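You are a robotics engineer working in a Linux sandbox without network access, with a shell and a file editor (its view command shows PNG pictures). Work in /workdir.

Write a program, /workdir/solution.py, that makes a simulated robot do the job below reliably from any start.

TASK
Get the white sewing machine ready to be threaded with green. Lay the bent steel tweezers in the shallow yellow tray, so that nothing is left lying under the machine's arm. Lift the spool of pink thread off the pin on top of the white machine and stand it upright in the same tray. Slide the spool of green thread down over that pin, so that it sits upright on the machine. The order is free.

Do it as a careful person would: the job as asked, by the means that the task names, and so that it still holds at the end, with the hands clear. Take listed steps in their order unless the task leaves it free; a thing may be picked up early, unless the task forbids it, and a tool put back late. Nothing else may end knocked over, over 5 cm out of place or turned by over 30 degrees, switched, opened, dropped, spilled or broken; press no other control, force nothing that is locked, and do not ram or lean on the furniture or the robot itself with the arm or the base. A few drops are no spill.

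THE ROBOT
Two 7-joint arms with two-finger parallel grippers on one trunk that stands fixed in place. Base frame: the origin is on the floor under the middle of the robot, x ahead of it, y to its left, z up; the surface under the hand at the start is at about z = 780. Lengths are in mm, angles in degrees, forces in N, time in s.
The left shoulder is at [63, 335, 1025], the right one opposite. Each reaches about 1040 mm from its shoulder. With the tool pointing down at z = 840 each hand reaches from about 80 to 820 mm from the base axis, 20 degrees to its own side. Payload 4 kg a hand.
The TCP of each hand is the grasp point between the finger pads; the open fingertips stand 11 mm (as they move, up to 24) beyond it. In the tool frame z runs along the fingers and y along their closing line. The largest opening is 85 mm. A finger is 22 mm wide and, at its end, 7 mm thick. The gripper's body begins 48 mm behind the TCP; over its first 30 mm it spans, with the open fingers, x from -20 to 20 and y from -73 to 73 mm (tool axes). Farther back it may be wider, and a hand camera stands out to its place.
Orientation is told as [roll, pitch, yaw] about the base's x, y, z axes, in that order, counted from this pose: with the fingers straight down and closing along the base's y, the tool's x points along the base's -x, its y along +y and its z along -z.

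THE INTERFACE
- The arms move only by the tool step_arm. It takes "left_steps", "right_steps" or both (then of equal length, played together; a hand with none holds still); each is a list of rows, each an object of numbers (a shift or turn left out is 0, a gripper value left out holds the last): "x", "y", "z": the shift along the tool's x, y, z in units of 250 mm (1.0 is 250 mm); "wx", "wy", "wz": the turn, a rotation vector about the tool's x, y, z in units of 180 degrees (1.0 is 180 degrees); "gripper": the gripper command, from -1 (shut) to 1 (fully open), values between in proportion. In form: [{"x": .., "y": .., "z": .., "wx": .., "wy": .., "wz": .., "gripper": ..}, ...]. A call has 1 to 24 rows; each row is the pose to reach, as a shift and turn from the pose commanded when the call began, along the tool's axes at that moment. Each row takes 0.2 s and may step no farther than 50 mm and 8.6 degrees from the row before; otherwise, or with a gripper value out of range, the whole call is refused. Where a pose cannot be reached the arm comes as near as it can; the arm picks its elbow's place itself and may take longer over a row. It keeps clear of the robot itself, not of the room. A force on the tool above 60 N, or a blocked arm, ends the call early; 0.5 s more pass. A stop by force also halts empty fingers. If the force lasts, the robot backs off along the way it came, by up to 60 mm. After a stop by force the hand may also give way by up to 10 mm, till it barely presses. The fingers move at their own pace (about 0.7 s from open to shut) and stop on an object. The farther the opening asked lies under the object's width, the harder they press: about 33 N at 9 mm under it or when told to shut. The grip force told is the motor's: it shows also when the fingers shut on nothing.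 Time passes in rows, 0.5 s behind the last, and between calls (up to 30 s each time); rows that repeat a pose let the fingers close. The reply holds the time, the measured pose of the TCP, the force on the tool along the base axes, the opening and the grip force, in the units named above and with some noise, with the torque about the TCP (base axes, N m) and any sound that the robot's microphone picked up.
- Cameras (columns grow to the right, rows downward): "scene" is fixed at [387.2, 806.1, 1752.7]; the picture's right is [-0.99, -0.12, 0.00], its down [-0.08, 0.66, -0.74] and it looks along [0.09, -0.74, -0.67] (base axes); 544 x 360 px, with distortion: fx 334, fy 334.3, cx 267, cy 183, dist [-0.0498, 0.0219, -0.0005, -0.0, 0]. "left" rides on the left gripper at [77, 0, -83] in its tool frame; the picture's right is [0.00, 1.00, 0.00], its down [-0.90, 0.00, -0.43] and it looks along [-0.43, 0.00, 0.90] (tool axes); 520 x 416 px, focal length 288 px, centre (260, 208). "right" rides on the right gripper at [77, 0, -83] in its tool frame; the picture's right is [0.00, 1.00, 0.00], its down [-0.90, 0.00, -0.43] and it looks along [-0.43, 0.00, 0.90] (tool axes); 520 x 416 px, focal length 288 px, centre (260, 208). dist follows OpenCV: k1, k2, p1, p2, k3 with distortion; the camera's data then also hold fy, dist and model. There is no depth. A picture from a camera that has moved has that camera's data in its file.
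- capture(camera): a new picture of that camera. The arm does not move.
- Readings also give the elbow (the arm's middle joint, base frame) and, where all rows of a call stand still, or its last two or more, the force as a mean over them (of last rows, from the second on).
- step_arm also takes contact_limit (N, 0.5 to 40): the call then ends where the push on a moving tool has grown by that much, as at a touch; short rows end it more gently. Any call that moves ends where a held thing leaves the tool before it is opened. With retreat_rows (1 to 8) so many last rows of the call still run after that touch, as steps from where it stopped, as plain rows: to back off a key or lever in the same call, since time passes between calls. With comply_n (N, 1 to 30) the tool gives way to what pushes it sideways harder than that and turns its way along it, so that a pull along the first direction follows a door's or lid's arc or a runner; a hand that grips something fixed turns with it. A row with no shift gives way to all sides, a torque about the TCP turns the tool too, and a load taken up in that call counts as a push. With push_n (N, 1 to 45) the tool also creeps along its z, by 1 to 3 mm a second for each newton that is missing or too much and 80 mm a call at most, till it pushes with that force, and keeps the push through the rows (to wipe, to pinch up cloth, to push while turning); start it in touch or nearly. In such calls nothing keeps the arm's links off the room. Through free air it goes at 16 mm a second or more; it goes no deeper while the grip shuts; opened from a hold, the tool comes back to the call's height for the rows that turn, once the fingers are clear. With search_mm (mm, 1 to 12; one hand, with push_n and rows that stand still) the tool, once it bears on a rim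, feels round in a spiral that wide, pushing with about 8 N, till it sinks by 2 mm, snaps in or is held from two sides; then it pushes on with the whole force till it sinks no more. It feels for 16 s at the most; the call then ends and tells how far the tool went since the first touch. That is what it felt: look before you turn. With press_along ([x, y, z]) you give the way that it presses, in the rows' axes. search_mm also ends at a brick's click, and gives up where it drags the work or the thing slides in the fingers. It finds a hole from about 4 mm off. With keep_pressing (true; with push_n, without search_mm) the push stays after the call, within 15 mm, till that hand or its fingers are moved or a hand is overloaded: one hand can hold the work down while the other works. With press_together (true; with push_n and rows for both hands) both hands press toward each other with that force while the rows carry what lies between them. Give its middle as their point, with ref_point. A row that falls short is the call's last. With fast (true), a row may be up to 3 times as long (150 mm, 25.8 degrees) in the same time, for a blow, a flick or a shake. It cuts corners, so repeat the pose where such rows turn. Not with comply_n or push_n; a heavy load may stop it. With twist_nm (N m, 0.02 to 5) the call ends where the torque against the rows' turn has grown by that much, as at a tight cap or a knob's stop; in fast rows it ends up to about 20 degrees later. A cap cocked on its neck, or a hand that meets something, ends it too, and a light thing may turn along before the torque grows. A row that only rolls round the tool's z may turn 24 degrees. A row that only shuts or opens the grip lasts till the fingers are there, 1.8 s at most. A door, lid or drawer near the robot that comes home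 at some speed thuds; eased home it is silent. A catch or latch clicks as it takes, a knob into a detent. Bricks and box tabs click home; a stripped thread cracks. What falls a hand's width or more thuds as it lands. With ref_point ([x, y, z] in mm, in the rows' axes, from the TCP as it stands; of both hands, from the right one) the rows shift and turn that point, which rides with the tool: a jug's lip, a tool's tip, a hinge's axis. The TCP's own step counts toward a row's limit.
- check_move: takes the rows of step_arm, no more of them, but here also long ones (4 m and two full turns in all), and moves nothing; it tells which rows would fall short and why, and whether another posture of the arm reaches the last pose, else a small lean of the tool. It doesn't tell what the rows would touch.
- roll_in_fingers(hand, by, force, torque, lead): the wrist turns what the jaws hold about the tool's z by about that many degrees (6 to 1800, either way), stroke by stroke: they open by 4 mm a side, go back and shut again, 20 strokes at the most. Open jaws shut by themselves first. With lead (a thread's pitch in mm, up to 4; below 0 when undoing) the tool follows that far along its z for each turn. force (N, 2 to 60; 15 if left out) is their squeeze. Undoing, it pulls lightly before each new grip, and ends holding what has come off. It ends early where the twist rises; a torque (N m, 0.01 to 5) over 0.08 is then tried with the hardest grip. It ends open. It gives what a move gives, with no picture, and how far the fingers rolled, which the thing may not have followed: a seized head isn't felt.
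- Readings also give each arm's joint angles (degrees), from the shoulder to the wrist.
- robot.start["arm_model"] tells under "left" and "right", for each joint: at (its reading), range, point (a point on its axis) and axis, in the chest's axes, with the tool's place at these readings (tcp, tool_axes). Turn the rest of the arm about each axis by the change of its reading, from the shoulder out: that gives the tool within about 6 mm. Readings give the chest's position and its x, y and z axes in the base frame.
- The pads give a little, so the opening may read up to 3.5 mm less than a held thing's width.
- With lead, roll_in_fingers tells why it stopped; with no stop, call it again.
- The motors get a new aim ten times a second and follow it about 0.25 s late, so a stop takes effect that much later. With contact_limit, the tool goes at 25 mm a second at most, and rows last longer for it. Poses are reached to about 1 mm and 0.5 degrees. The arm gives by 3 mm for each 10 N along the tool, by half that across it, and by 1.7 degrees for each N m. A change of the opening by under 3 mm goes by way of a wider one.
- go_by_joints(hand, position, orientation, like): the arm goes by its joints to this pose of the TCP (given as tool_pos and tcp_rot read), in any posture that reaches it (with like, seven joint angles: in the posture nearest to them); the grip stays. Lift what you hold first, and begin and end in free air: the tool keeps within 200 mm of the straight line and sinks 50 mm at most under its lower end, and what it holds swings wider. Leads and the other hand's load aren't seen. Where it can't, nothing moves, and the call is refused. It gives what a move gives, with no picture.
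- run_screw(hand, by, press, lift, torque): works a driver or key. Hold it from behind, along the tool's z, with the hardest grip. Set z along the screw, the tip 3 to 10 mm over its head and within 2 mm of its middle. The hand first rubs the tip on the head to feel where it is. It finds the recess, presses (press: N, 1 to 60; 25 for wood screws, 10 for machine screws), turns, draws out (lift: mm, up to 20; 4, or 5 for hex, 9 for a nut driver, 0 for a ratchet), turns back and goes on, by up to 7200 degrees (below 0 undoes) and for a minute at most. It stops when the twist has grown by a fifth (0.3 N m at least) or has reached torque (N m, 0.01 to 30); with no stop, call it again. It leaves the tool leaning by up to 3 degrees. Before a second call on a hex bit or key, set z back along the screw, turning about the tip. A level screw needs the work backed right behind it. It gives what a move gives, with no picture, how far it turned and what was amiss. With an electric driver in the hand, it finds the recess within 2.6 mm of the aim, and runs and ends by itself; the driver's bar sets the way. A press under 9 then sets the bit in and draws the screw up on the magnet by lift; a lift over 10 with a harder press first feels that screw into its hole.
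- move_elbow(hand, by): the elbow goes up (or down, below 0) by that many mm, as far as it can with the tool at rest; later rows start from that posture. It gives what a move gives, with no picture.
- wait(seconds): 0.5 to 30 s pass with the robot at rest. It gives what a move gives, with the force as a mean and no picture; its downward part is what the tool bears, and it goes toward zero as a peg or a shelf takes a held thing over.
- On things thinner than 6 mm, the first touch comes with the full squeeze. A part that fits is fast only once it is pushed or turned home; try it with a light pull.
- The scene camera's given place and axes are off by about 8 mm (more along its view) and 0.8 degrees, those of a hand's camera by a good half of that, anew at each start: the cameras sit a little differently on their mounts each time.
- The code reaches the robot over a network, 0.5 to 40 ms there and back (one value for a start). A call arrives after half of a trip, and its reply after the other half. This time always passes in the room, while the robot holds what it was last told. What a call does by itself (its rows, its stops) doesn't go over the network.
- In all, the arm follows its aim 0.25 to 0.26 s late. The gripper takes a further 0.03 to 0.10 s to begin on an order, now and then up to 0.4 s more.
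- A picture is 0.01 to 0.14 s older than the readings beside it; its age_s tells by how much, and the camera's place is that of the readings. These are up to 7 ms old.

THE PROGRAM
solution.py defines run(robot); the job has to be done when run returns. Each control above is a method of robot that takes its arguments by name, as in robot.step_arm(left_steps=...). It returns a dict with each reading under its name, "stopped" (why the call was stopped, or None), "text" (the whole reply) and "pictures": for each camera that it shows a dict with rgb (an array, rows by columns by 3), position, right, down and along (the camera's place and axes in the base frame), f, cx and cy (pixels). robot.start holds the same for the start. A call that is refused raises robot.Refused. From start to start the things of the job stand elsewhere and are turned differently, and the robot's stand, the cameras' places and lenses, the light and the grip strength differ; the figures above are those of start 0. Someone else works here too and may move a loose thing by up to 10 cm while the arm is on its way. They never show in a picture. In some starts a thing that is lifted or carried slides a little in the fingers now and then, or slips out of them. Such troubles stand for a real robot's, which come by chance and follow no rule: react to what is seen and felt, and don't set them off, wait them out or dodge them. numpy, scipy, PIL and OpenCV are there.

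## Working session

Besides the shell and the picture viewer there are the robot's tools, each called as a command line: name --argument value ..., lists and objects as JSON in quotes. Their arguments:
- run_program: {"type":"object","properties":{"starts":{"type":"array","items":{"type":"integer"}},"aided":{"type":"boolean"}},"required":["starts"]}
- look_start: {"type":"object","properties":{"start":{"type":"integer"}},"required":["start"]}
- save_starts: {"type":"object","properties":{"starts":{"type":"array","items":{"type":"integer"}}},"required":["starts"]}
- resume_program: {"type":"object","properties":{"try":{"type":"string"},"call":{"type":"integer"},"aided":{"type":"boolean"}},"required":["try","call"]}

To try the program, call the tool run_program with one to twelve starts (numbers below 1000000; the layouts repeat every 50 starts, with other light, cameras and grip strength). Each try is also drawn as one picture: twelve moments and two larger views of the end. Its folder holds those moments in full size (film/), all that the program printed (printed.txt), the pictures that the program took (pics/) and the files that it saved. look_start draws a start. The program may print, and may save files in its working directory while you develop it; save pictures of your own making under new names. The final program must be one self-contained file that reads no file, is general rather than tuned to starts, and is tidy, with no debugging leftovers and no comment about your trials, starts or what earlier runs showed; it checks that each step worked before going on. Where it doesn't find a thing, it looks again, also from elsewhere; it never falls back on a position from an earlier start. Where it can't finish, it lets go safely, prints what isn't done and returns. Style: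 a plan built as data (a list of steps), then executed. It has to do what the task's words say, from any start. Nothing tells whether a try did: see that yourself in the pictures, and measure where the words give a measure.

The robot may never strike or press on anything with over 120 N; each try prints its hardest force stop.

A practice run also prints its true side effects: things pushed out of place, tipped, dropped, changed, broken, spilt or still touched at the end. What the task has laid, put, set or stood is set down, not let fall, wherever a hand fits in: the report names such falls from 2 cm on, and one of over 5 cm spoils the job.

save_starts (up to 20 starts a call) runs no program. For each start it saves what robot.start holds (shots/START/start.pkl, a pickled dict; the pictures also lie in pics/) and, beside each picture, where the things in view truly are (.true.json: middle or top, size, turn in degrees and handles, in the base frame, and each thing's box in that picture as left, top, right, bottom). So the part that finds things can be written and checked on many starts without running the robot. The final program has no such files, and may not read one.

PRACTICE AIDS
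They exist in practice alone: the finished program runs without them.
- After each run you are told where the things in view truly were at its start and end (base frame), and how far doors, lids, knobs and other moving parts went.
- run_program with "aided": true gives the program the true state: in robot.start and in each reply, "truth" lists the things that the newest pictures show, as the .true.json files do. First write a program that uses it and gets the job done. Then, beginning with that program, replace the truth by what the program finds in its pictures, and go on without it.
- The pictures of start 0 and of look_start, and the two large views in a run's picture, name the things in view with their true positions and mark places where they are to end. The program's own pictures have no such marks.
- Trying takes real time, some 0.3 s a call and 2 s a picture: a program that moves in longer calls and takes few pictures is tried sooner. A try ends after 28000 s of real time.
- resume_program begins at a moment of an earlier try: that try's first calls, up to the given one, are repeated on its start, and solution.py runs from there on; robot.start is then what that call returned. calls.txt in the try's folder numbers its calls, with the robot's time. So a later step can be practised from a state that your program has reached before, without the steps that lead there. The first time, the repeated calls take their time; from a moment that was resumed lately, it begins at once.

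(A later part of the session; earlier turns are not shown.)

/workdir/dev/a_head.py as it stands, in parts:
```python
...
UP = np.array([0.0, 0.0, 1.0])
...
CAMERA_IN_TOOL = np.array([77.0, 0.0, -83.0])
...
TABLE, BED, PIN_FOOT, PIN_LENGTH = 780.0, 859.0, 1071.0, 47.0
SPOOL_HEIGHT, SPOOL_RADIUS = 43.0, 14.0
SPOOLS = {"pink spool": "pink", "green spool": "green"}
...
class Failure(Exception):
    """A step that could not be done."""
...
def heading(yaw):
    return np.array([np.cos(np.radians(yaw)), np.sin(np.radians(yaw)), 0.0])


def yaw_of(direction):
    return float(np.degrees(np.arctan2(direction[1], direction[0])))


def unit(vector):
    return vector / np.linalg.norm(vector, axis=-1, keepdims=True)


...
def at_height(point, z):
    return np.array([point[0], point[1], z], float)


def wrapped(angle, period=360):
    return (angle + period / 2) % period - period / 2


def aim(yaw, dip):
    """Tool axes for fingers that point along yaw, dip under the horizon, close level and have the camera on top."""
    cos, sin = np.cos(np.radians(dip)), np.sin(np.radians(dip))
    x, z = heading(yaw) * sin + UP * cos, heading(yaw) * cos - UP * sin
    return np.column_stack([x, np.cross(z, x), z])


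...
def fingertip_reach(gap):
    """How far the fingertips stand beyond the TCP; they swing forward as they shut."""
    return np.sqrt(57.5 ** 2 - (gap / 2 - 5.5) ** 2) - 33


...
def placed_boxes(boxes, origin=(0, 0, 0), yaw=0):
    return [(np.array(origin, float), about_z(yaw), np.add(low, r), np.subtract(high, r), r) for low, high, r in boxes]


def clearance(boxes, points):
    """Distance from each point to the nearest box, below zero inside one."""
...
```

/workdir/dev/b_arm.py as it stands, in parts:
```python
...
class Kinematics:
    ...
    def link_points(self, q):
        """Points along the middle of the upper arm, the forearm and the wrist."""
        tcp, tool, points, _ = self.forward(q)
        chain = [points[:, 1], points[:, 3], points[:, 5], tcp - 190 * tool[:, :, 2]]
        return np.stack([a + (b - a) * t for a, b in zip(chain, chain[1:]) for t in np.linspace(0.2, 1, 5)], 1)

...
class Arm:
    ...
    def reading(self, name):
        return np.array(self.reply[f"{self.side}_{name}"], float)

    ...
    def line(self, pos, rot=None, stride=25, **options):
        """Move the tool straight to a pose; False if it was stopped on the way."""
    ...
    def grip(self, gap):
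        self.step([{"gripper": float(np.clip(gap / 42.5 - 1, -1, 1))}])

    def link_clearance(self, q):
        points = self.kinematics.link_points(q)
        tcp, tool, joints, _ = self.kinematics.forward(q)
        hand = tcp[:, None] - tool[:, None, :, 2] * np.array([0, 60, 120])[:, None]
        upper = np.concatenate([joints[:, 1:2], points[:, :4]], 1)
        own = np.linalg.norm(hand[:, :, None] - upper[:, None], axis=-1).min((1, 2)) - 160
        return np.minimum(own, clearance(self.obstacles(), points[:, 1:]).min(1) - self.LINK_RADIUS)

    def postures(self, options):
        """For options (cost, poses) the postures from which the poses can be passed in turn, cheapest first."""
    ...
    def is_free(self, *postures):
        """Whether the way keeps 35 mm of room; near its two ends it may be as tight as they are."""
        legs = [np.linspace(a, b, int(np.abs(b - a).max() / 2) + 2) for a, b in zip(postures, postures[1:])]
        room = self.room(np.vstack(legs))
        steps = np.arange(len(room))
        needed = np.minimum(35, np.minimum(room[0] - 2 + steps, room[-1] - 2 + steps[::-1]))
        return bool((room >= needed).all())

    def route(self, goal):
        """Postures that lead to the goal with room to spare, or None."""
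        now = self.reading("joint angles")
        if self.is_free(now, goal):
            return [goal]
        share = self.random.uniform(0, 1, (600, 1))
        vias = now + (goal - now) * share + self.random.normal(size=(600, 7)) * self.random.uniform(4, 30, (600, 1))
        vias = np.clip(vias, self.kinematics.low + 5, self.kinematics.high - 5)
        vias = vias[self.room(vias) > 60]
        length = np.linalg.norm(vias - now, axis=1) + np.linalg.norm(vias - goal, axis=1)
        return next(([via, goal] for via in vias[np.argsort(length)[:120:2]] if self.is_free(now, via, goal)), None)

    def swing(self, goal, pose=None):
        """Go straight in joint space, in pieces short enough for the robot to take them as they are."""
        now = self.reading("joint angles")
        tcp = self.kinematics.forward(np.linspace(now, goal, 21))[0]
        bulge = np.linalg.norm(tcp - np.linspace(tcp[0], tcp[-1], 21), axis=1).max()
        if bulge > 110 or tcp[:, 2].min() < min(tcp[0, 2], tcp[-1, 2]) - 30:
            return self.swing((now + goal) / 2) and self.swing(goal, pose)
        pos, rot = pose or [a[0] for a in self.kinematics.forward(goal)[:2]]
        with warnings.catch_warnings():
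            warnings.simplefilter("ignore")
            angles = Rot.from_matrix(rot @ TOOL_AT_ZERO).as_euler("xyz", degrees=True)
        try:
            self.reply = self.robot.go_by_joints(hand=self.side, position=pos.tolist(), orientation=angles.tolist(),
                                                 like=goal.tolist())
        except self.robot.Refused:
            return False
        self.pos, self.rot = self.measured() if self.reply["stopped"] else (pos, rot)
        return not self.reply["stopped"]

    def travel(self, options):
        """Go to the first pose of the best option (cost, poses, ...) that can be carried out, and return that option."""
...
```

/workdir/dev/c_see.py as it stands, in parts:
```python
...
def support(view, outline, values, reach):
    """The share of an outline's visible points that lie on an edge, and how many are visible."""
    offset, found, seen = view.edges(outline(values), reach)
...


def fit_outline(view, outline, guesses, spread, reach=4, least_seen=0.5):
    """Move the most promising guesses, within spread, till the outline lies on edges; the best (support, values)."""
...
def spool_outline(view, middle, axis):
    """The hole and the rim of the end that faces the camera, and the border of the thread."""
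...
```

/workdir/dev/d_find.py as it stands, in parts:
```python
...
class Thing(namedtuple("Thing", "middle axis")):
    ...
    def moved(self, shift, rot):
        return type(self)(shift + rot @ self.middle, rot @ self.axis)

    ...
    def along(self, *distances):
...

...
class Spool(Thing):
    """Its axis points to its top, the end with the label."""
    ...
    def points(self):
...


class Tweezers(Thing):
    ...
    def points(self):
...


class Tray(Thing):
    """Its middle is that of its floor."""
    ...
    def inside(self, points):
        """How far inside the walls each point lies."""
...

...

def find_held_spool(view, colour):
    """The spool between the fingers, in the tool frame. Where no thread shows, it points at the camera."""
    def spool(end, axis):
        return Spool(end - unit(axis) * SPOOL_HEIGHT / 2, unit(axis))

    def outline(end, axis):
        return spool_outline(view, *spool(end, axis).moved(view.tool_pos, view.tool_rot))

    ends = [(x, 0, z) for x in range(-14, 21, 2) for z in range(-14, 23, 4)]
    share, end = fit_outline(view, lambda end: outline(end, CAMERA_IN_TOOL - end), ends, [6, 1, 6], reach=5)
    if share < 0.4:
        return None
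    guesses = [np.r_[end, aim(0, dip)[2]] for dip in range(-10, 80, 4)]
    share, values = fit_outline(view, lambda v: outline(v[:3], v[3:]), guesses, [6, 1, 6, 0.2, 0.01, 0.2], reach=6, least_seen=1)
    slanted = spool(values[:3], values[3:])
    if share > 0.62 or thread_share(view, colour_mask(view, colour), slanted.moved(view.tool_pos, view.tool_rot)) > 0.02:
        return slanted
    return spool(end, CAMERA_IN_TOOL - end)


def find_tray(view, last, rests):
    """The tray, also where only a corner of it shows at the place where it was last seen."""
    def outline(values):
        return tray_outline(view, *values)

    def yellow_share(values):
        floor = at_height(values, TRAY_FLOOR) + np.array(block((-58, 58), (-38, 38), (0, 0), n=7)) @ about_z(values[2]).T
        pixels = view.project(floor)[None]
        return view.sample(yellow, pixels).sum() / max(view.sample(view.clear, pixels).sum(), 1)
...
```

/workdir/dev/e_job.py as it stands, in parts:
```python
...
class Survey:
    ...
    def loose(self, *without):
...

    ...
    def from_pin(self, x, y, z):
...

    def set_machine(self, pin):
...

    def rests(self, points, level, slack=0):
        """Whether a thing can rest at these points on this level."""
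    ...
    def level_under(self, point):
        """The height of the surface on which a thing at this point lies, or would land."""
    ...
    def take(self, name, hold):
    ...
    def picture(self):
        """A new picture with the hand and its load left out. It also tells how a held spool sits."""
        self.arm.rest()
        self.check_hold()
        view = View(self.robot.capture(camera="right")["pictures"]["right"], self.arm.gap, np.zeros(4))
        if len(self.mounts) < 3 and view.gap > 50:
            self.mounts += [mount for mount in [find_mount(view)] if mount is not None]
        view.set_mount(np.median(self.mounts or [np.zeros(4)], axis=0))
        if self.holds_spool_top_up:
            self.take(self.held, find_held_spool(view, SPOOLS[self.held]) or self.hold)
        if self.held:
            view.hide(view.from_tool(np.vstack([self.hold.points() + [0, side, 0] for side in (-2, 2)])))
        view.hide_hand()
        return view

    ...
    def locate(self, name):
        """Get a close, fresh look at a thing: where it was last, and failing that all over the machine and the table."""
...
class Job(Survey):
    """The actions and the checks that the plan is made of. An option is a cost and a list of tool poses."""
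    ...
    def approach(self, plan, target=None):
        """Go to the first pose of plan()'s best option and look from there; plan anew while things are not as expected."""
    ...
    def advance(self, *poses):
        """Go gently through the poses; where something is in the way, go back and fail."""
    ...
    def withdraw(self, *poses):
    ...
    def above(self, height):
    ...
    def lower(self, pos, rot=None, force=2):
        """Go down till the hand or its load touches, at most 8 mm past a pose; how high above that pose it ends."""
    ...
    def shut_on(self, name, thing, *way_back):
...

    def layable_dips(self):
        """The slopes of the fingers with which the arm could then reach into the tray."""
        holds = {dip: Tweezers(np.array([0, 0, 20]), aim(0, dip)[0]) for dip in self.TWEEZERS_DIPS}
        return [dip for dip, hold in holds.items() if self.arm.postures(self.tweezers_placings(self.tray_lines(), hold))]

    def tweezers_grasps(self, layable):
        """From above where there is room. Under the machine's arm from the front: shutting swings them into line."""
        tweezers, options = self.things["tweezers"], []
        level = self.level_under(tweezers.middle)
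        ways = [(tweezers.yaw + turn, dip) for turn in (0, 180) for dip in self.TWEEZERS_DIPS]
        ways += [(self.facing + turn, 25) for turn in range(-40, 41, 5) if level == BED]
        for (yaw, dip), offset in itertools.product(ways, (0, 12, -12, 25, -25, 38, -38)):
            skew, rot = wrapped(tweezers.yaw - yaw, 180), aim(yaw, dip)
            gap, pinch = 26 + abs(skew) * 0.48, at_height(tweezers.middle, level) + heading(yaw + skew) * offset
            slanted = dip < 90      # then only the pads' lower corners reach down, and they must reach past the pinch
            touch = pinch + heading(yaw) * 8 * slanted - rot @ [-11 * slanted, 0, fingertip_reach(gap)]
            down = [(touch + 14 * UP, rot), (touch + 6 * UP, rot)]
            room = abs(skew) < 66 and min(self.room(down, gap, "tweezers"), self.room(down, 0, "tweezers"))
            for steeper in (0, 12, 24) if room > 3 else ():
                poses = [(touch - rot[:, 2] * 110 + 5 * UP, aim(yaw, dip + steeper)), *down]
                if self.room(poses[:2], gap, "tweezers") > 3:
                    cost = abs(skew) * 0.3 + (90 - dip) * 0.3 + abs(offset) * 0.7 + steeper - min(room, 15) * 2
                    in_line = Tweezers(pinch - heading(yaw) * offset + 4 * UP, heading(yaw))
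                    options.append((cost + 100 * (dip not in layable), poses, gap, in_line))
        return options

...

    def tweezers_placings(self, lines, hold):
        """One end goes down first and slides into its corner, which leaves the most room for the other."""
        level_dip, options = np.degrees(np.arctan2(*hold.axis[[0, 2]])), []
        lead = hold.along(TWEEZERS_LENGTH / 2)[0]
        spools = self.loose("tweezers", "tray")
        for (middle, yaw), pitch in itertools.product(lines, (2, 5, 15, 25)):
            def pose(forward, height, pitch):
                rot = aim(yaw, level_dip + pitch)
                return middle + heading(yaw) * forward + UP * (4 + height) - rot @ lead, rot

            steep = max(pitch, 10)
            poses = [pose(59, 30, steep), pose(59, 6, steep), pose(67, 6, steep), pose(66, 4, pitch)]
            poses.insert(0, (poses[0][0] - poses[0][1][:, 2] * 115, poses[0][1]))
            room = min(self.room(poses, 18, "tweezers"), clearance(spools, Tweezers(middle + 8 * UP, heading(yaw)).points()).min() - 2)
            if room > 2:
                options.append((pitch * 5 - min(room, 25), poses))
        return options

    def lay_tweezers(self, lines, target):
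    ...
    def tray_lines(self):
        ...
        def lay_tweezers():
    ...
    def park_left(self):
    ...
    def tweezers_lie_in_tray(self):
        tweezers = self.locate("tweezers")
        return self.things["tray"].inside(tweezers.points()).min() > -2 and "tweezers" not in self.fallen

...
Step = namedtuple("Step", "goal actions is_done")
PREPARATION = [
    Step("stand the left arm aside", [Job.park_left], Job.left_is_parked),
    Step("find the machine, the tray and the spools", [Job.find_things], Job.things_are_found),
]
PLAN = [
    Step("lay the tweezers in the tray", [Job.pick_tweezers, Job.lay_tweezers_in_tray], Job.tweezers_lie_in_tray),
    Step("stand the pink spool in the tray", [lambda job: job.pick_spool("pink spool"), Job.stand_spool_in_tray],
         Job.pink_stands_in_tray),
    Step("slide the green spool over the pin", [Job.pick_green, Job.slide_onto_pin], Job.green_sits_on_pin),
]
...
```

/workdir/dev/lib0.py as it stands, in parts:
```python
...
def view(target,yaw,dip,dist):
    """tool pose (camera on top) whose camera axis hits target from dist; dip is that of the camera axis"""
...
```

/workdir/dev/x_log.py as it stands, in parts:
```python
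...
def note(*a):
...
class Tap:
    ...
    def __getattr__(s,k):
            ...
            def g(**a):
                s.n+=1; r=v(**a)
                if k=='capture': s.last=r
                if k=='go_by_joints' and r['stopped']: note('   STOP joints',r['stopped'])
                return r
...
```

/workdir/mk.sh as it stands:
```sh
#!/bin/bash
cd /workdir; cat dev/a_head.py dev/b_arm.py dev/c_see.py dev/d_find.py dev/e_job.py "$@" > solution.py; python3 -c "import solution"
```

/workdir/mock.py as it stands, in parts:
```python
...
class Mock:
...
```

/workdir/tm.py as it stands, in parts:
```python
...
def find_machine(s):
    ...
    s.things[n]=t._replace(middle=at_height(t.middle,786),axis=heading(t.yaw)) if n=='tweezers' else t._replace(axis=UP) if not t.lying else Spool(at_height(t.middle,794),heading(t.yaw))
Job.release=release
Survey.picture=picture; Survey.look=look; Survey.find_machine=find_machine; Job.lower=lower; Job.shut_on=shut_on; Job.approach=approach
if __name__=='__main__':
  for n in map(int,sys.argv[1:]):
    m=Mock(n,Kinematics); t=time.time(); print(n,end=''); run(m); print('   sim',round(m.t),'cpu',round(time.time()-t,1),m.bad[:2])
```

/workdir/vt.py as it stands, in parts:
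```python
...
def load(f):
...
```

```bash
cd /workdir && cp -r dev dev_024 && python3 - <<'P'
import re
p='dev/d_find.py'; s=open(p).read()
a=s.index('def find_held_spool'); b=s.index('def find_tray')
s=s[:a]+'''def find_held_spool(view):
    """The spool between the fingers, in the tool frame. Where no thread shows, it points at the camera."""
    def spool(values):
        end, axis = values[:3], unit(values[3:] if len(values) > 3 else CAMERA_IN_TOOL - values)
        return Spool(end - axis * SPOOL_HEIGHT / 2, axis)

    def outline(values):
        return spool_outline(view, *spool(values).moved(view.tool_pos, view.tool_rot))

    def thread(values):
        whole = outline(values)
        return whole._replace(shown=whole.shown & whole.tinted)

    ends = [(x, 0, z) for x in range(-14, 21, 2) for z in range(-14, 23, 4)]
    share, end = fit_outline(view, outline, ends, [6, 1, 6], reach=5)
    if share < 0.4:
        return None
    guesses = [np.r_[end, aim(0, dip)[2]] for dip in range(-10, 80, 4)]
    _, slanted = fit_outline(view, outline, guesses, [6, 1, 6, 0.2, 0.01, 0.2], reach=6, least_seen=1)
    return spool(slanted if support(view, thread, slanted, 2)[0] > 0.12 else end)


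'''+s[b:]
open(p,'w').write(s)
p='dev/e_job.py'; s=open(p).read()
s=s.replace("find_held_spool(view, SPOOLS[self.held])","find_held_spool(view)")
s=s.replace("inside(tweezers.points()).min() > -2 and","inside(tweezers.points()).min() > -5 and")
a=s.index('    def tweezers_grasps'); b=s.index('    def tweezers_placings')
s=s[:a]+'''    def reach_for_tweezers(self, spot, yaw, dip, gap):
        """Poses that bring the pads' lowest edge down toward a spot, and the room on that way."""
        rot = aim(yaw, dip)
        touch = spot - rot @ [-11 * (dip < 90), 0, fingertip_reach(gap)]
        down = [(touch + 14 * UP, rot), (touch + 6 * UP, rot)]
        room = self.room(down, gap, "tweezers") and min(self.room(down, opening, "tweezers") for opening in (gap, 0))
        for steeper in (0, 12, 24) if room > 3 else ():
            poses = [(touch - rot[:, 2] * 110 + 5 * UP, aim(yaw, dip + steeper)), *down]
            if self.room(poses[:2], gap, "tweezers") > 3:
                yield steeper - min(room, 15) * 2, poses

    def tweezers_grasps(self, layable):
        """From above where there is room. Under the machine's arm from the front: shutting swings them into line."""
        tweezers, options = self.things["tweezers"], []
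        level = self.level_under(tweezers.middle)
        ways = [(tweezers.yaw + turn, dip) for turn in (0, 180) for dip in self.TWEEZERS_DIPS]
        ways += [(self.facing + turn, 25) for turn in range(-40, 41, 5) if level == BED]
        for (yaw, dip), offset in itertools.product(ways, (0, 12, -12, 25, -25, 38, -38)):
            skew = wrapped(tweezers.yaw - yaw, 180)
            gap, pinch = 26 + abs(skew) * 0.48, at_height(tweezers.middle, level) + heading(yaw + skew) * offset
            in_line = Tweezers(pinch - heading(yaw) * offset + 4 * UP, heading(yaw))
            cost = abs(skew) * 0.3 + (90 - dip) * 0.3 + abs(offset) * 0.7 + 100 * (dip not in layable)
            if abs(skew) < 66:      # slanted pads reach down only with their corners, which must get past the pinch
                reaches = self.reach_for_tweezers(pinch + heading(yaw) * 8 * (dip < 90), yaw, dip, gap)
                options += [(cost + more, poses, gap, in_line) for more, poses in reaches]
        return options

    def tweezers_drags(self):
        """Ways to hook the shut fingers over the tweezers and draw them back, best toward the open."""
        tweezers, options = self.things["tweezers"], []
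        level, walls = self.level_under(tweezers.middle), self.machine + self.loose("tweezers")
        ways = itertools.product((90, -90), (0, 30, -30), (25, 45), tweezers.along(0, 40, -40), (10, 3))
        for side, skew, dip, spot, past in ways:
            yaw = tweezers.yaw + side + skew
            hook, back = at_height(spot, level) + heading(yaw) * past, -heading(yaw) * 45
            if self.rests(hook + back * 1.3, level) and self.level_under(hook + back + UP) == level:
                gain = np.diff(clearance(walls[level == BED:], np.array([hook, hook + back]) + 10 * UP))[0]
                for cost, poses in self.reach_for_tweezers(hook, yaw, dip, 0):
                    poses.append((poses[-1][0] + back, poses[-1][1]))
                    if self.room(poses[-2:], 0, "tweezers") > 3:
                        options.append((cost - gain - 5 * past + abs(skew) * 0.3, poses))
        return options

    def draw_tweezers_out(self):
        _, (standoff, hover, (work, _), (back, _)) = self.approach(self.tweezers_drags, "tweezers")
        self.arm.grip(0)
        self.advance(hover)
        self.lower(work - 6 * UP, force=3)
        self.arm.line(self.arm.pos + back - work, stride=5, contact_limit=10)
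        self.withdraw(self.above(14), standoff)
        self.locate("tweezers")

    def pick_tweezers(self):
        plan = functools.partial(self.tweezers_grasps, self.layable_dips())
        if not self.arm.postures(plan()):
            self.draw_tweezers_out()
        _, (standoff, hover, (work, _)), gap, in_line = self.approach(plan, "tweezers")
        self.arm.grip(gap)
        self.advance(hover)
        if self.lower(work - 6 * UP, force=3) > 6:
            self.withdraw(hover, standoff)
            raise Failure("the fingers did not get down beside the tweezers")
        self.arm.line(*self.above((fingertip_reach(gap) - fingertip_reach(11)) * self.arm.rot[2, 2]))
        self.shut_on("tweezers", in_line, hover, standoff)
        self.withdraw(hover, standoff)

'''+s[b:]
open(p,'w').write(s)
p='tm.py'; s=open(p).read()
s=s.replace("Job.release=release","""Job.release=release
_draw=Job.draw_tweezers_out
def draw_tweezers_out(s):
    o=s.approach(s.tweezers_drags,'tweezers'); d=o[1][3][0]-o[1][2][0]; t=s.things['tweezers']; R=o[1][2][1]
    hook=o[1][2][0]+R@[-11,0,24]; a=(hook-t.middle)@t.axis; print(' DRAG',end='')
    if abs(a)<20: s.things['tweezers']=t._replace(middle=t.middle+d*.8)
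    else:
        far=t.along(-np.sign(a)*35)[0]; ax=unit(t.along(a)[0]+d*.8-far); s.things['tweezers']=Tweezers(far+ax*35,ax)
Job.draw_tweezers_out=draw_tweezers_out""")
open(p,'w').write(s)
P
./mk.sh dev/x_log.py; (python3 tm2.py t 1 30 > t1.txt 2>&1 &); python3 tm2.py t 2 30 > t2.txt 2>&1; sleep 20; cat t1.txt t2.txt | grep -E "FAIL|DRAG|Error|no clear"; cat t1.txt t2.txt | wc -l
```

```text
Still running in the background as job /tmp/bash_jobs.1000/554b4ad7cf89 (pid 5087).
```

```bash
cd /workdir && sleep 60; cat t1.txt t2.txt | grep -E "FAIL|DRAG|Error|no clear" | cut -c1-220; cat t1.txt t2.txt | wc -l
```

```text
OK   26 bedfront [-142.  178.] 271 17s  twee y-28 d45 c-75; DRAG twee y-88 d90 c-30; tray y-57 d92 c-9; 
FAIL 13 bedfront [-137.  140.] 93 30s  no clear way to tweezers. no clear way to tweezers. no clear way to tweezers. no clear way to tweezers. no clear way to tweezers. 
OK   13 bed [-46. 122.] 263 27s  twee y20 d25 c59; no clear way to tray. - y0 d26 c-15; twee y0 d90 c-30; tray y-122 d114 c103; 
OK   13 intray [-357.  427.] 90 22s  twee y90 d40 c27; no clear way to tray. - y45 d41 c-15; twee y45 d90 c-30; tray y-122 d114 c103; 
OK   26 intray [-325.  343.] 190 21s  twee y10 d90 c18; no clear way to tray. - y0 d92 c-15; twee y0 d90 c-30; tray y57 d92 c-9; 
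OK   13 intray [-355.  372.] 8 22s  twee y8 d59 c-21; no clear way to tray. - y0 d61 c-15; twee y0 d90 c-30; tray y-122 d114 c103; 
OK   22 bedfront [-137.  200.] 282 17s  twee y12 d45 c-88; DRAG twee y-51 d40 c-6; tray y123 d41 c-3; 
OK   13 intray [-337.  397.] 240 23s  twee y60 d59 c-21; no clear way to tray. - y45 d61 c-15; twee y45 d90 c-30; tray y-122 d114 c103; 
FAIL 17 bedfront [-163.   69.] 118 251s  no clear way to tweezers. no clear way to tweezers. no clear way to tweezers. no clear way to tweezers. no clear way to tweezers. 
OK   3 intray [-304.  344.] 217 11s  twee y-22 d45 c-37; DRAG twee y37 d90 c-21; tray y123 d92 c-9; 
OK   10 bedfront [-141.  234.] 270 13s  twee y30 d45 c-103; DRAG twee y-62 d40 c-14; tray y-57 d42 c-4; 
OK   9 bedfront [-141.  103.] 276 13s  twee y6 d45 c-89; DRAG twee y-57 d40 c-14; tray y57 d42 c-4; 
55
```

```bash
cd /workdir && cat t1.txt t2.txt | tail -5 | cut -c1-200; cat > t8.py <<'P'
from tm import *
import io,contextlib
for n in (13,26,17,3):
    m=Mock(n,Kinematics); j=Job(m)
    with contextlib.redirect_stdout(io.StringIO()): j.park_left(); j.find_machine()
    print(n,j.pin)
    for dip in j.TWEEZERS_DIPS:
        out=[]
        for sh in (-30,0,30):
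            ax=aim(0,dip)[0]; hold=Tweezers(np.array([-8*(dip<90),0,20])+ax*sh,ax)
            o=j.tweezers_placings(j.tray_lines(),hold); P=j.arm.postures(o)
            out.append('%d opts %d post %d own best %s'%(len(o),len(P),len({p[0] for p in P}),P and '%.0f'%o[P[0][0]][0]))
        print('  ',dip,out)
P
python3 t8.py
```

```text
OK   10 intray [-318.  428.] 255 11s  twee y75 d90 c-6; tray y57 d91 c-3; 
OK   9 table [-380.  241.] 152 11s  twee y-27 d90 c-30; tray y-57 d92 c-9; 
OK   9 bedfront [-141.  103.] 276 13s  twee y6 d45 c-89; DRAG twee y-57 d40 c-14; tray y57 d42 c-4; 
OK   26 bed [-94. 219.] 70 16s  twee y40 d25 c10; tray y-57 d26 c5; 
OK   26 bed [-76. 199.] 326 17s  twee y-33 d25 c-10; tray y-57 d26 c5; 
13 [1002. -155. 1071.]
   90 ['16 opts 92 post 2 own best 72', '16 opts 45 post 1 own best 104', '16 opts 46 post 1 own best 100']
   60 ['4 opts 0 post 0 own best []', '16 opts 0 post 0 own best []', '16 opts 105 post 2 own best 1']
   40 ['16 opts 165 post 3 own best 5', '16 opts 208 post 4 own best -2', '16 opts 211 post 4 own best 4']
   25 ['8 opts 108 post 2 own best 67', '12 opts 163 post 3 own best 18', '16 opts 220 post 4 own best 7']
26 [ 702. -355. 1071.]
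   90 ['16 opts 638 post 15 own best 7', '16 opts 642 post 16 own best -9', '16 opts 648 post 16 own best 4']
   60 ['4 opts 178 post 4 own best 121', '16 opts 635 post 16 own best -6', '16 opts 608 post 16 own best 1']
   40 ['16 opts 506 post 13 own best 5', '16 opts 370 post 11 own best -2', '16 opts 347 post 10 own best 4']
   25 ['8 opts 192 post 5 own best 67', '12 opts 173 post 6 own best 18', '16 opts 129 post 6 own best 7']
17 [ 852. -205. 1071.]
   90 ['16 opts 404 post 8 own best 7', '16 opts 382 post 8 own best -9', '16 opts 374 post 8 own best 4']
   60 ['4 opts 175 post 4 own best 121', '16 opts 390 post 8 own best -6', '16 opts 382 post 8 own best 1']
   40 ['16 opts 412 post 8 own best 5', '16 opts 395 post 8 own best -2', '16 opts 398 post 8 own best 4']
   25 ['8 opts 198 post 4 own best 67', '12 opts 256 post 5 own best 18', '16 opts 292 post 6 own best 7']
3 [ 752. -205. 1071.]
   90 ['16 opts 505 post 11 own best 7', '16 opts 498 post 11 own best -9', '16 opts 588 post 13 own best 4']
   60 ['4 opts 186 post 4 own best 121', '16 opts 603 post 13 own best -6', '16 opts 451 post 10 own best 1']
   40 ['16 opts 422 post 9 own best 5', '16 opts 376 post 8 own best -2', '16 opts 383 post 8 own best 4']
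   25 ['8 opts 187 post 4 own best 67', '12 opts 233 post 5 own best 18', '16 opts 176 post 4 own best 58']
```

```bash
cd /workdir && python3 - <<'P'
p='dev/e_job.py'; s=open(p).read()
a=s.index('    def layable_dips'); b=s.index('    def reach_for_tweezers')
s=s[:a]+'''    def laying_cost(self, dip):
        """How awkward it would be to reach into the tray with tweezers that were taken at this slope of the fingers."""
        options = self.tweezers_placings(self.tray_lines(), Tweezers(np.array([-10, 0, 20]), aim(0, dip)[0]))
        return next((options[index][0] / 2 for index, _ in self.arm.postures(options)), 100)

'''+s[b:]
s=s.replace("def tweezers_grasps(self, layable):","def tweezers_grasps(self, laying_costs):").replace("+ 100 * (dip not in layable)","+ laying_costs[dip]")
s=s.replace("self.tweezers_grasps, self.layable_dips())","self.tweezers_grasps, {dip: self.laying_cost(dip) for dip in self.TWEEZERS_DIPS})")
open(p,'w').write(s)
P
cat > t8.py <<'P'
from tm import *
import io,contextlib
for n,x,y,yaw in ((17,-163,69,118),(13,-137,140,93)):
    m=Mock(n,Kinematics); j=Job(m)
    with contextlib.redirect_stdout(io.StringIO()): j.park_left(); j.find_machine()
    j.things['tweezers']=Tweezers(j.from_pin(x,y,784),heading(yaw)); j.locate('tweezers')
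    for o in (j.tweezers_grasps({d:j.laying_cost(d) for d in j.TWEEZERS_DIPS}),j.tweezers_drags()):
        P=j.arm.postures(o); print(n,len(o),len(P))
        for i,q in P[:40:8]:
            R=o[i][1][0][1]; t=time.time(); r=j.arm.route(q)
            print('  ',round(o[i][0]),o[i][1][0][0]-j.pin,'y%d d%d'%(yaw_of(np.cross(UP,R[:,1])),np.degrees(np.arctan2(-R[2,2],R[2,0]))),q,'room',j.arm.room(q[None]),j.arm.link_clearance(q[None]),r and len(r),'%.1fs'%(time.time()-t))
P
python3 t8.py
```

```text
17 31 1244
   -15 [-191.9  123.3 -164.4] y-62 d59 [  39.4   56.2    9.3   49.5   22.6   78.9 -101.2] room [49.2] [122.2] None 3.8s
   -15 [-191.9  123.3 -164.4] y-62 d59 [  34.6   56.4   -3.9   49.1   33.3   81.4 -106. ] room [49.2] [122.2] None 4.0s
   -17 [-204.1  146.3 -191.4] y-62 d40 [  50.8   66.4   17.    46.1   32.7   83.9 -112. ] room [42.5] [136.9] None 4.0s
   -15 [-191.9  123.3 -164.4] y-62 d59 [ 52.8  61.4  49.5  50.5 -12.3  77.5 -83.9] room [49.2] [122.2] None 4.2s
   -15 [-191.9  123.3 -164.4] y-62 d59 [ 54.7  63.3  56.9  50.7 -19.   78.5 -80.6] room [49.2] [122.2] None 4.0s
17 45 1114
   -120 [-231.1   32.8 -183.3] y28 d45 [ -0.7  32.6 -12.3 119.4  30.  -16.1 -11.3] room [79.4] [176.4] 2 1.1s
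   -120 [-231.1   32.8 -183.3] y28 d45 [ -3.6  33.2 -16.3 119.3  23.8 -15.2  -4.1] room [79.4] [175.9] 2 1.3s
   -120 [-249.9   68.1 -183.3] y28 d45 [  2.1  32.4 -16.6 121.4   6.9 -16.6   7.9] room [92.1] [176.8] None 2.9s
   -120 [-249.9   68.1 -183.3] y28 d45 [ -1.1  33.1 -21.  121.3  -0.7 -16.5  16.5] room [92.1] [176.2] None 3.0s
   -120 [-231.1   32.8 -183.3] y28 d45 [ 31.6  34.5  32.4 120.5  60.6 -34.1 -51.8] room [79.4] [174.1] 2 0.6s
13 0 0
13 0 0
```

```bash
cd /workdir && cat > t8.py <<'P'
from tm import *
import io,contextlib
for n,x,y,yaw in ((17,-163,69,118),):
    m=Mock(n,Kinematics); j=Job(m)
    with contextlib.redirect_stdout(io.StringIO()): j.park_left(); j.find_machine()
    j.things['tweezers']=Tweezers(j.from_pin(x,y,784),heading(yaw)); j.locate('tweezers'); A=j.arm
    now=A.reading('joint angles'); print(now,A.pos-j.pin,A.room(now[None]),yaw_of(np.cross(UP,A.rot[:,1])))
    o=j.tweezers_grasps({d:j.laying_cost(d) for d in j.TWEEZERS_DIPS}); goal=A.postures(o)[0][1]; print(goal)
    print(A.room(np.linspace(now,goal,30)))
    share=A.random.uniform(0,1,(600,1)); vias=now+(goal-now)*share+A.random.normal(size=(600,7))*A.random.uniform(4,30,(600,1)); vias=np.clip(vias,A.kinematics.low+5,A.kinematics.high-5)
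    vias=vias[A.room(vias)>60]; length=np.linalg.norm(vias-now,axis=1)+np.linalg.norm(vias-goal,axis=1); vias=vias[np.argsort(length)]
    print(len(vias)); print(''.join(str(A.is_free(now,v)+2*A.is_free(v,goal)) for v in vias))
P
python3 t8.py
```

```text
[ -5.2  49.3  17.9  81.6 113.3 -73.9 -52.8] [-193.8  -45.8 -174.5] [33.7] 75.0
[  39.4   56.2    9.3   49.5   22.6   78.9 -101.2]
[ 33.7   8.1 -18.  -27.1 -28.  -30.1 -50.4 -55.9 -54.9 -58.  -53.  -53.4 -48.9 -57.4 -56.7 -56.3 -57.7 -58.4 -52.9 -57.6 -55.8 -55.8 -59.  -57.7 -37.7 -16.6   1.5  22.9  39.8  49.2]
187
0000000000000000000000000202000000000200000002000000000001000000120002000000222000000011001000000020000200000200002102000000000220000000200210100001020020200000200020200000201201010101000
```

```bash
cd /workdir && python3 - <<'P'
p='dev/e_job.py'; s=open(p).read()
s=s.replace("(0, 30, -30), (25, 45), tweezers","(0, 30, -30), (25, 30, 45), tweezers").replace("(10, 3))","(10, 2))")
open(p,'w').write(s)
p='dev/b_arm.py'; s=open(p).read()
a=s.index('        length = np.linalg.norm(vias - now'); b=s.index('    def swing')
s=s[:a]+'''        length = np.linalg.norm(vias - now, axis=1) + np.linalg.norm(vias - goal, axis=1)
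        firsts, lasts = [], []
        for via in vias[np.argsort(length)]:
            outward, onward = self.is_free(now, via), self.is_free(via, goal)
            pairs = [[via, last] for last in lasts if outward] + [[first, via] for first in firsts if onward]
            for way in [[via]] * (outward and onward) + pairs[:6]:
                if self.is_free(now, *way, goal):
                    return [*way, goal]
            firsts += [via] * outward
            lasts += [via] * onward
        return None

'''+s[b:]
open(p,'w').write(s)
P
cat > t8.py <<'P'
from tm import *
import io,contextlib
for n,x,y,yaw in ((17,-163,69,118),(13,-137,140,93)):
    m=Mock(n,Kinematics); j=Job(m)
    with contextlib.redirect_stdout(io.StringIO()): j.park_left(); j.find_machine()
    j.things['tweezers']=Tweezers(j.from_pin(x,y,784),heading(yaw)); j.locate('tweezers')
    for o in (j.tweezers_grasps({d:j.laying_cost(d) for d in j.TWEEZERS_DIPS}),j.tweezers_drags()):
        P=j.arm.postures(o); print(n,len(o),len(P))
        for i,q in P[:40:8]:
            R=o[i][1][0][1]; t=time.time(); r=j.arm.route(q)
            print('  ',round(o[i][0]),o[i][1][0][0]-j.pin,'y%d d%d'%(yaw_of(np.cross(UP,R[:,1])),np.degrees(np.arctan2(-R[2,2],R[2,0]))),r and len(r),'%.1fs'%(time.time()-t))
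P
python3 t8.py
```

```text
17 31 1244
   -15 [-191.9  123.3 -164.4] y-62 d59 3 5.3s
   -15 [-191.9  123.3 -164.4] y-62 d59 3 4.7s
   -17 [-204.1  146.3 -191.4] y-62 d40 3 7.6s
   -15 [-191.9  123.3 -164.4] y-62 d59 3 8.2s
   -15 [-191.9  123.3 -164.4] y-62 d59 3 8.1s
17 96 1166
   -120 [-231.1   32.8 -183.3] y28 d45 3 0.8s
   -120 [-231.1   32.8 -183.3] y28 d45 3 2.8s
   -120 [-231.1   32.8 -183.3] y28 d45 2 0.5s
   -120 [-252.    21.7 -209.4] y28 d29 2 1.6s
   -120 [-252.    21.7 -209.4] y28 d29 3 1.0s
13 0 0
13 12 466
   -69 [-230.3  120.7 -209.4] y33 d29 1 0.0s
   -69 [-230.3  120.7 -209.4] y33 d29 1 0.0s
   -69 [-230.3  120.7 -209.4] y33 d29 1 0.0s
   -69 [-230.3  120.7 -209.4] y33 d29 1 0.0s
   -85 [-247.7  174.3 -209.4] y3 d29 3 0.7s
```

```bash
cd /workdir && cat > dev/x_stage.py <<'P'


# ---- dev staging: put the tweezers close to the bed's front first
def stage(job):
    job.locate("tweezers"); job.pick_tweezers()
    job.lay_tweezers(lambda: [(job.from_pin(-215, 140, TABLE), y) for y in (90, -90)], None)
    t = job.locate("tweezers"); rot = aim(0, 80)
    p = at_height(t.middle, TABLE) - [32, 0, 0] - rot @ [-11, 0, fingertip_reach(30)]
    job.arm.travel([(0, [(p + 100 * UP, rot), (p, rot)])]); job.arm.grip(30); job.arm.line(p + 10 * UP); job.lower(p, force=2)
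    goal = job.arm.pos + [job.pin[0] - 143 - t.middle[0] + 5, 0, 0.7]
    job.arm.line(goal, stride=5, contact_limit=8); job.withdraw((job.arm.pos + [-40, 0, 60], rot))
    job.things["tweezers"] = t._replace(middle=t.middle + [65, 0, 0]); job.staged = True
PREPARATION.append(Step("stage", [stage], lambda job: hasattr(job, "staged")))
PLAN[1:] = []
P
./mk.sh dev/x_log.py dev/x_stage.py
```

```text
(no output)
```

run_program --starts '[1,2]' --aided true

```text
start 1: the program ran to its end; ended at 237 s after 99 calls; force stops 0; side effects: none; picture: runs/025_start1/film.png
truly, at the start (base frame, mm): bent tweezers middle [768.0, -26.0, 865.0], turned 62.0 degrees; empty parts tray top [470.0, 230.0, 782.0], turned -90.0 degrees; thread spool middle [802.0, -155.0, 1093.0], turned 96.0 degrees; thread spool middle [386.0, 22.0, 801.0], turned -5.0 degrees; front machine spool pin top [802.0, -155.0, 1071.0], turned -90.0 degrees; front machine stitch dial middle [696.0, -158.0, 1010.0], turned to 0.0 degrees (shut 0.0, open 180.0); front machine bobbin winder middle [756.0, -128.0, 1076.0], slid to 0.0 (shut 0.0, open 10.0)
truly, at the end (base frame, mm): bent tweezers middle [470.0, 232.0, 783.0], turned 59.0 degrees; empty parts tray top [470.0, 230.0, 782.0], turned -90.0 degrees; thread spool middle [802.0, -155.0, 1093.0], turned 96.0 degrees; thread spool middle [386.0, 22.0, 801.0], turned -5.0 degrees; front machine spool pin top [802.0, -155.0, 1071.0], turned -90.0 degrees; front machine stitch dial middle [696.0, -158.0, 1010.0], turned to 0.0 degrees (shut 0.0, open 180.0); front machine bobbin winder middle [756.0, -128.0, 1076.0], slid to 0.0 (shut 0.0, open 10.0)
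truly, parts that move: front machine stitch dial turns from 0 (shut) to 180 (open) degrees: 0 at the start, 0 to 0 on the way, 0 at the end; front machine bobbin winder slides from 0 (shut) to 10 (open) mm: 0 at the start, 0 to 0 on the way, 0 at the end; front machine stitch length dial turns from 0 (shut) to 120 (open) degrees: 40 at the start, 40 to 40 on the way, 40 at the end; front machine tension dial turns from 0 (shut) to 200 (open) degrees: 80 at the start, 80 to 80 on the way, 80 at the end; front machine handwheel turns from 0 (shut) to 360 (open) degrees: -0 at the start, -0 to -0 on the way, -0 at the end; front machine reverse lever slides from 0 (shut) to 13 (open) mm: -0 at the start, -0 to -0 on the way, -0 at the end; tweezers leg turns from 0 (shut) to 3 (open) degrees: -0 at the start, -0 to 3.1 on the way, -0 at the end; front machine presser foot slides from 0 (shut) to 9 (open) mm: -0 at the start, -0 to -0 on the way, -0 at the end
The job is done.

start 2: the program ran to its end; ended at 356 s after 151 calls; force stops 0; side effects: none; picture: runs/025_start2/film.png
truly, at the start (base frame, mm): bent tweezers middle [818.0, -25.0, 865.0], turned 62.0 degrees; empty parts tray top [520.0, 230.0, 782.0], turned -90.0 degrees; thread spool middle [852.0, -155.0, 1093.0], turned 96.0 degrees; thread spool middle [379.0, 119.0, 801.0], turned 91.0 degrees; front machine spool pin top [852.0, -155.0, 1071.0], turned -90.0 degrees; front machine stitch dial middle [746.0, -158.0, 1010.0], turned to 0.0 degrees (shut 0.0, open 180.0); sewing pedal middle [671.0, -380.0, 810.0], turned to -0.0 degrees (shut 0.0, open 10.0)
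truly, at the end (base frame, mm): bent tweezers middle [517.0, 226.0, 787.0], turned -123.0 degrees; empty parts tray top [520.0, 230.0, 782.0], turned -90.0 degrees; thread spool middle [852.0, -155.0, 1093.0], turned 96.0 degrees; thread spool middle [379.0, 119.0, 801.0], turned 91.0 degrees; front machine spool pin top [852.0, -155.0, 1071.0], turned -90.0 degrees
truly, parts that move: front machine stitch dial turns from 0 (shut) to 180 (open) degrees: 0 at the start, 0 to 0 on the way, 0 at the end; sewing pedal turns from 0 (shut) to 10 (open) degrees: -0 at the start, -0 to -0 on the way, -0 at the end; front machine bobbin winder slides from 0 (shut) to 10 (open) mm: 0 at the start, 0 to 0 on the way, 0 at the end; front machine stitch length dial turns from 0 (shut) to 120 (open) degrees: 40 at the start, 40 to 40 on the way, 40 at the end; front machine tension dial turns from 0 (shut) to 200 (open) degrees: 80 at the start, 80 to 80 on the way, 80 at the end; front machine handwheel turns from 0 (shut) to 360 (open) degrees: -0 at the start, -0 to -0 on the way, -0 at the end; front machine reverse lever slides from 0 (shut) to 13 (open) mm: -0 at the start, -0 to -0 on the way, -0 at the end; tweezers leg turns from 0 (shut) to 3 (open) degrees: -0 at the start, -0 to 3.1 on the way, -0 at the end
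Trying to lay the tweezers in the tray: there is no clear way to the tray.
The job is done.
```

```bash
cd /workdir && for s in 1 2; do echo "=== $s"; ./tr.sh 025_start$s 95; done; python3 - <<'P'
import pickle
for s in (1,2):
    for e in pickle.load(open(f'/workdir/runs/025_start{s}/log.pkl','rb'))[6:]:
        print(e['tag'],[(round(o['centre'][0]-e['pin'][0]),round(o['centre'][1]-e['pin'][1]),o['centre'][2],o['yaw']) for o in e['truth'] if 'bent' in o['name']],end=' ')
    print()
P
```

```text
=== 1
100.2 lower [585 -19 804] 1.1; 101.1 release 18; 
105.2 travel [557 -130 900] yaw 75 dip 41; pic 7; saw gr err[-3 2 0] 0/0 | tr err[-1 0 0] 0 | tw err[-1 2 4] 1 clarity 0.92; 
119.3 travel [564 -9 905] yaw 0 dip 80; stop 6 [563.5 -9.1 804.9] [-0.8 -0.7 0.8] gap 30.2; 123.6 lower [564 -9 805] -0.4; 
135.1 travel [571 -94 896] yaw 45 dip 41; pic 8; saw tr err[-1 0 0] 0 | tw err[1 1 4] -2 clarity 0.79; 
151.0 travel [573 -70 888] yaw 13 dip 45; pic 9; saw tw err[1 1 4] -2 clarity 0.82;  152.1 approach tweezers [605 -61 811] yaw 13 dip 45; stop 7 [648.2 -51 804.7] [-0.3 -1 0.3] gap 0.0; 163.3 lower [649 -51 805] -0.2; 
171.3 travel [557 -74 896] yaw 30 dip 41; pic 10; saw tw err[1 3 4] 0 clarity 0.90; 
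181.0 travel [607 -48 907] yaw 58 dip 59; pic 11; saw tr err[-1 0 0] 0 | tw err[1 -1 4] -2 clarity 0.96;  182.0 approach tweezers [636 -5 812] yaw 57 dip 59; stop 7 [635.7 -5.2 806.1] [0.4 0.4 0] gap 25.7; 192.5 lower [636 -5 806] -0.2; shut tweezers gap 7.9 [-16.7 0.1 16.9] [87 0 50]; 
201.2 travel [451 202 957] yaw 57 dip 69; pic 12 gap 7.9 hold [-16.7 0.1 16.9] tw err[1 0 3] -1; saw tr err[-1 0 0] 0;  202.2 approach tray [474 237 815] yaw 56 dip 61; stop 4 [472.9 237 809.4] [-0.3 -0.7 -1.1] gap 7.9; 213.2 lower [474 237 811] -1.6; 214.2 release 18; 
218.1 travel [455 173 939] yaw 75 dip 66; pic 13; saw tr err[-1 0 0] 0 | tw err[0 0 3] 1 clarity 0.91; 
226.3 travel [455 174 938] yaw 75 dip 66; pic 14; saw tr err[-1 0 0] 0 | tw err[0 0 3] 1 clarity 0.91; 
237.0 travel [385 -150 1300] yaw 0 dip 22; 
=== 2
96.3 lower [640 -20 804] -1.1; 97.2 release 18; 
101.4 travel [611 -129 898] yaw 75 dip 41; pic 7; saw tr err[0 1 0] 0 | tw err[-1 -1 -1] 1 clarity 0.94; 
114.8 travel [617 -14 905] yaw 0 dip 80; stop 6 [617.4 -13.7 804.9] [0.3 -0.4 0.4] gap 30.0; 119.2 lower [617 -14 805] -0.4; 
130.5 travel [623 -98 896] yaw 45 dip 41; pic 8; saw tr err[0 1 0] 0 | tw err[-1 -1 -1] 0 clarity 0.67; 
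147.6 travel [609 -51 862] yaw -1 dip 29; pic 9; saw tw err[-1 -1 -1] 0 clarity 0.71;  148.6 approach tweezers [659 -53 808] yaw -1 dip 29; stop 7 [704.5 -53.2 804] [0.1 0.6 0.3] gap 0.0; 159.6 lower [704 -54 802] 2.4; 
171.3 travel [652 -117 896] yaw 60 dip 41; pic 10; saw tr err[0 1 0] 0 | tw err[0 2 -1] 1 clarity 0.95; 
184.1 travel [670 -9 919] yaw 93 dip 90; pic 11; saw tw err[1 1 -1] 1 clarity 0.98;  185.1 approach tweezers [671 -10 810] yaw 93 dip 90; stop 7 [671.4 -9.9 804] [0.3 -0.4 1.6] gap 26.0; 195.8 lower [671 -10 804] -0.0; shut tweezers gap 8.6 [0.3 -0.9 20.8] [100 0 0]; 
217.1 travel None;  217.1 approach tray FAIL there is no clear way to the tray; 
229.4 travel [470 -145 959] yaw 45 dip 99; pic 12 gap 8.6 hold [0.3 -0.9 20.8] tw err[0 1 -1] 0; saw;  230.4 approach [459 -156 811] yaw 45 dip 91; stop 4 [458.9 -155.4 805.1] [0.2 0.3 0.4] gap 8.6; 241.9 lower [459 -156 807] -1.9; 242.8 release 18; 
252.9 travel [428 -270 897] yaw 75 dip 41; pic 13; saw tw err[3 -1 -1] 4 clarity 0.66; 
277.1 travel [461 -159 919] yaw 49 dip 90; pic 14; saw tw err[0 0 -1] 0 clarity 1.00;  278.1 approach tweezers [458 -158 810] yaw 45 dip 90; stop 7 [457.9 -159.1 803.8] [-0.6 0.5 1.3] gap 25.7; 289.7 lower [458 -158 804] -0.2; shut tweezers gap 8.8 [0 0.5 20.8] [100 0 0]; 
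314.7 travel [510 215 961] yaw -123 dip 99; pic 15 gap 8.8 hold [0 0.5 20.8] tw err[0 1 0] 0; saw tr err[-2 -2 0] 0;  315.7 approach tray [517 226 813] yaw -122 dip 91; stop 5 [517.3 226.2 807.2] [0.5 0.4 -0.1] gap 8.8; 327.0 lower [517 226 809] -1.8; 328.1 release 18; 
339.7 travel [502 169 939] yaw 75 dip 66; pic 16; saw tr err[0 0 0] 0 | tw err[0 -1 -1] 1 clarity 1.02; 
346.5 travel [502 166 938] yaw 75 dip 66; pic 17; saw tr err[0 1 0] 0 | tw err[-1 -2 -1] 0 clarity 1.00; 
355.9 travel [385 -150 1300] yaw 0 dip 22; 
6 [(-217, 41, 891.0, 91.0)] 7 [(-213, 143, 780.0, 92.0)] 8 [(-145, 140, 780.0, 76.0)] 9 [(-145, 140, 780.0, 76.0)] 10 [(-171, 145, 780.0, 59.0)] 11 [(-171, 145, 780.0, 59.0)] 12 [(-358, 347, 932.0, 59.0)] 13 [(-333, 386, 783.0, 59.0)] 14 [(-333, 386, 783.0, 59.0)] 
6 [(-215, 41, 892.0, 91.0)] 7 [(-213, 142, 785.0, 90.0)] 8 [(-144, 142, 785.0, 89.0)] 9 [(-144, 142, 785.0, 89.0)] 10 [(-186, 144, 785.0, 92.0)] 11 [(-186, 144, 785.0, 92.0)] 12 [(-389, 7, 940.0, 45.0)] 13 [(-398, -3, 785.0, 45.0)] 14 [(-398, -3, 785.0, 45.0)] 15 [(-345, 372, 941.0, -123.0)] 16 [(-339, 381, 787.0, -123.0)] 17 [(-339, 381, 787.0, -123.0)] 
```

```bash
cd /workdir && grep -n "" runs/025_start2/calls.txt | sed -n 78,96p | cut -c1-260; cat > t8.py <<'P'
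from tm import *
import io,contextlib
for rep in range(3):
    m=Mock(2,Kinematics); j=Job(m); j.arm.random=np.random.default_rng(rep)
    with contextlib.redirect_stdout(io.StringIO()): j.park_left(); j.find_machine()
    j.things['tweezers']=Tweezers(j.from_pin(-182,146,784),heading(93)); j.locate('tweezers'); j.pick_tweezers(); A=j.arm
    now=A.reading('joint angles'); print(now,A.pos,A.room(now[None]),A.link_clearance(now[None]))
    o=j.tweezers_placings(j.tray_lines(),j.hold); P=j.arm.postures(o); print(len(o),len(P))
    for i,q in P[:40:8]:
            R=o[i][1][0][1]; t=time.time(); r=j.arm.route(q)
            print('  ',round(o[i][0]),o[i][1][0][0]-j.pin,'y%d d%d'%(yaw_of(np.cross(UP,R[:,1])),np.degrees(np.arctan2(-R[2,2],R[2,0]))),q,r and len(r),'%.1fs'%(time.time()-t))
P
python3 t8.py
```

```text
78:78 189.3 s step_arm
79:79 193.8 s step_arm
80:80 195.8 s step_arm
81:81 196.6 s step_arm
82:82 197.7 s step_arm
83:83 198.4 s step_arm
84:84 200.3 s step_arm
85:85 212.1 s go_by_joints
86:86 214.4 s go_by_joints
87:87 217.1 s go_by_joints
88:88 224.6 s go_by_joints
89:89 227.4 s go_by_joints
90:90 229.4 s go_by_joints
91:91 230.4 s wait
92:92 230.4 s capture
93:93 236.6 s step_arm
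94:94 238.5 s step_arm
95:95 239.4 s step_arm
96:96 240.5 s step_arm
 twee y93 d90 c-32;[27.6 63.1 -0.3 24.5  0.2 92.4 65.3] [670.  -9. 919.] [56.4] [72.]
16 225
   -9 [-342.6  368.6 -110.4] y-122 d99 [  42.    55.8  -27.8   37.8 -157.   -79.8   -1.6] 1 0.1s
   -9 [-342.6  368.6 -110.4] y-122 d99 [  34.2   67.2  -79.5   37.1 -109.6  -92.4  -14.2] 1 0.1s
   6 [-342.6  368.6 -110.4] y-122 d99 [ 61.4  55.7  39.9  39.5 144.6 -82.4  19.8] 3 15.2s
   -9 [-342.6  368.6 -110.4] y-122 d99 [  67.1   61.1   67.3   40.1  -59.3   89.8 -153.5] 1 0.1s
   6 [-342.6  368.6 -110.4] y-122 d99 [ 55.7  53.7  19.5  39.  162.1 -79.3  13.7] 2 17.3s
 twee y93 d90 c-32;[27.9 63.1  1.4 24.5 -1.2 92.4 65.7] [670.  -9. 919.] [56.4] [72.]
16 215
   -9 [-342.6  368.6 -110.4] y-122 d99 [ 58.6  54.4  29.5  39.2 153.5 -80.6  16.8] 2 12.2s
   -9 [-342.6  368.6 -110.4] y-122 d99 [  43.2   55.2  -23.2   37.9 -161.1  -79.3   -0.2] 1 0.1s
   6 [-342.6  368.6 -110.4] y-122 d99 [  36.7   60.5  -53.3   37.3 -134.1  -84.5   -8.9] 1 0.1s
   6 [-342.6  368.6 -110.4] y-122 d99 [  34.1   69.1  -86.4   37.  -103.   -94.8  -15. ] 1 0.1s
   -9 [-342.6  368.6 -110.4] y-122 d99 [  61.8   55.9   41.5   39.6  -36.8   82.7 -159.6] 1 0.1s
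 twee y93 d90 c-32;[27.2 63.2 -2.6 24.4  2.3 92.4 64.8] [670.  -9. 919.] [56.4] [72.]
16 222
   -9 [-342.6  368.6 -110.4] y-123 d99 [  40.7   56.6  -33.4   37.6 -152.   -80.6   -3.4] 1 0.1s
   -9 [-342.6  368.6 -110.4] y-123 d99 [ 62.9  56.6  45.9  39.6 139.4 -83.7  21.5] 2 13.8s
   6 [-342.6  368.6 -110.4] y-123 d99 [ 57.2  54.   24.5  39.1 157.8 -79.9  15.2] 3 12.0s
   -9 [-342.6  368.6 -110.4] y-123 d99 [  68.3   63.7   77.    40.2  -68.    93.2 -151.9] 1 0.1s
   6 [-342.6  368.6 -110.4] y-123 d99 [ 34.1  70.6 -91.9  37.1 -97.8 -96.8 -15.5] 1 0.1s
```

```bash
cd /workdir && python3 - <<'P'
p='dev/x_log.py'; s=open(p).read()
s=s.replace("""                s.n+=1; r=v(**a)
""","""                try: r=v(**a)
                except s.r.Refused as e: note('   REFUSED',k,np.round(a.get('position',0)),np.round(a.get('like',0)),str(e)[:200]); raise
                s.n+=1
                if k=='go_by_joints': open('joints.txt','a').write('%d %.1f %s %s\\n'%(s.n,r['clock'],np.round(a['like']),np.round(r[a['hand']+'_joint angles'])))
""")
open(p,'w').write(s)
P
cat > dev/x_res.py <<'P'


def run(robot):
    j=Job(Tap(robot)); j.set_machine(np.array([852.,-155,1071])); j.things['tray']=Tray(np.array([520.,230,782]),heading(90))
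    links = j.left.kinematics.link_points(j.left.reading("joint angles"))[0, 2::3]
    j.fixtures += placed_boxes([(point - 70, point + 70, 70) for point in [*links, j.LEFT_PARKING]])
    j.take('tweezers',Tweezers(np.array([0.3,-0.9,20.8]),np.array([1.,0,0])))
    print(j.arm.reading('joint angles'),j.arm.pos)
    print(j.arm.travel(j.tweezers_placings(j.tray_lines(),j.hold)) is not None); print('\n'.join(NOTE)); print(j.arm.reading('joint angles'),j.arm.pos,j.arm.kinematics.low,j.arm.kinematics.high)
P
./mk.sh dev/x_log.py dev/x_res.py
```

```text
(no output)
```

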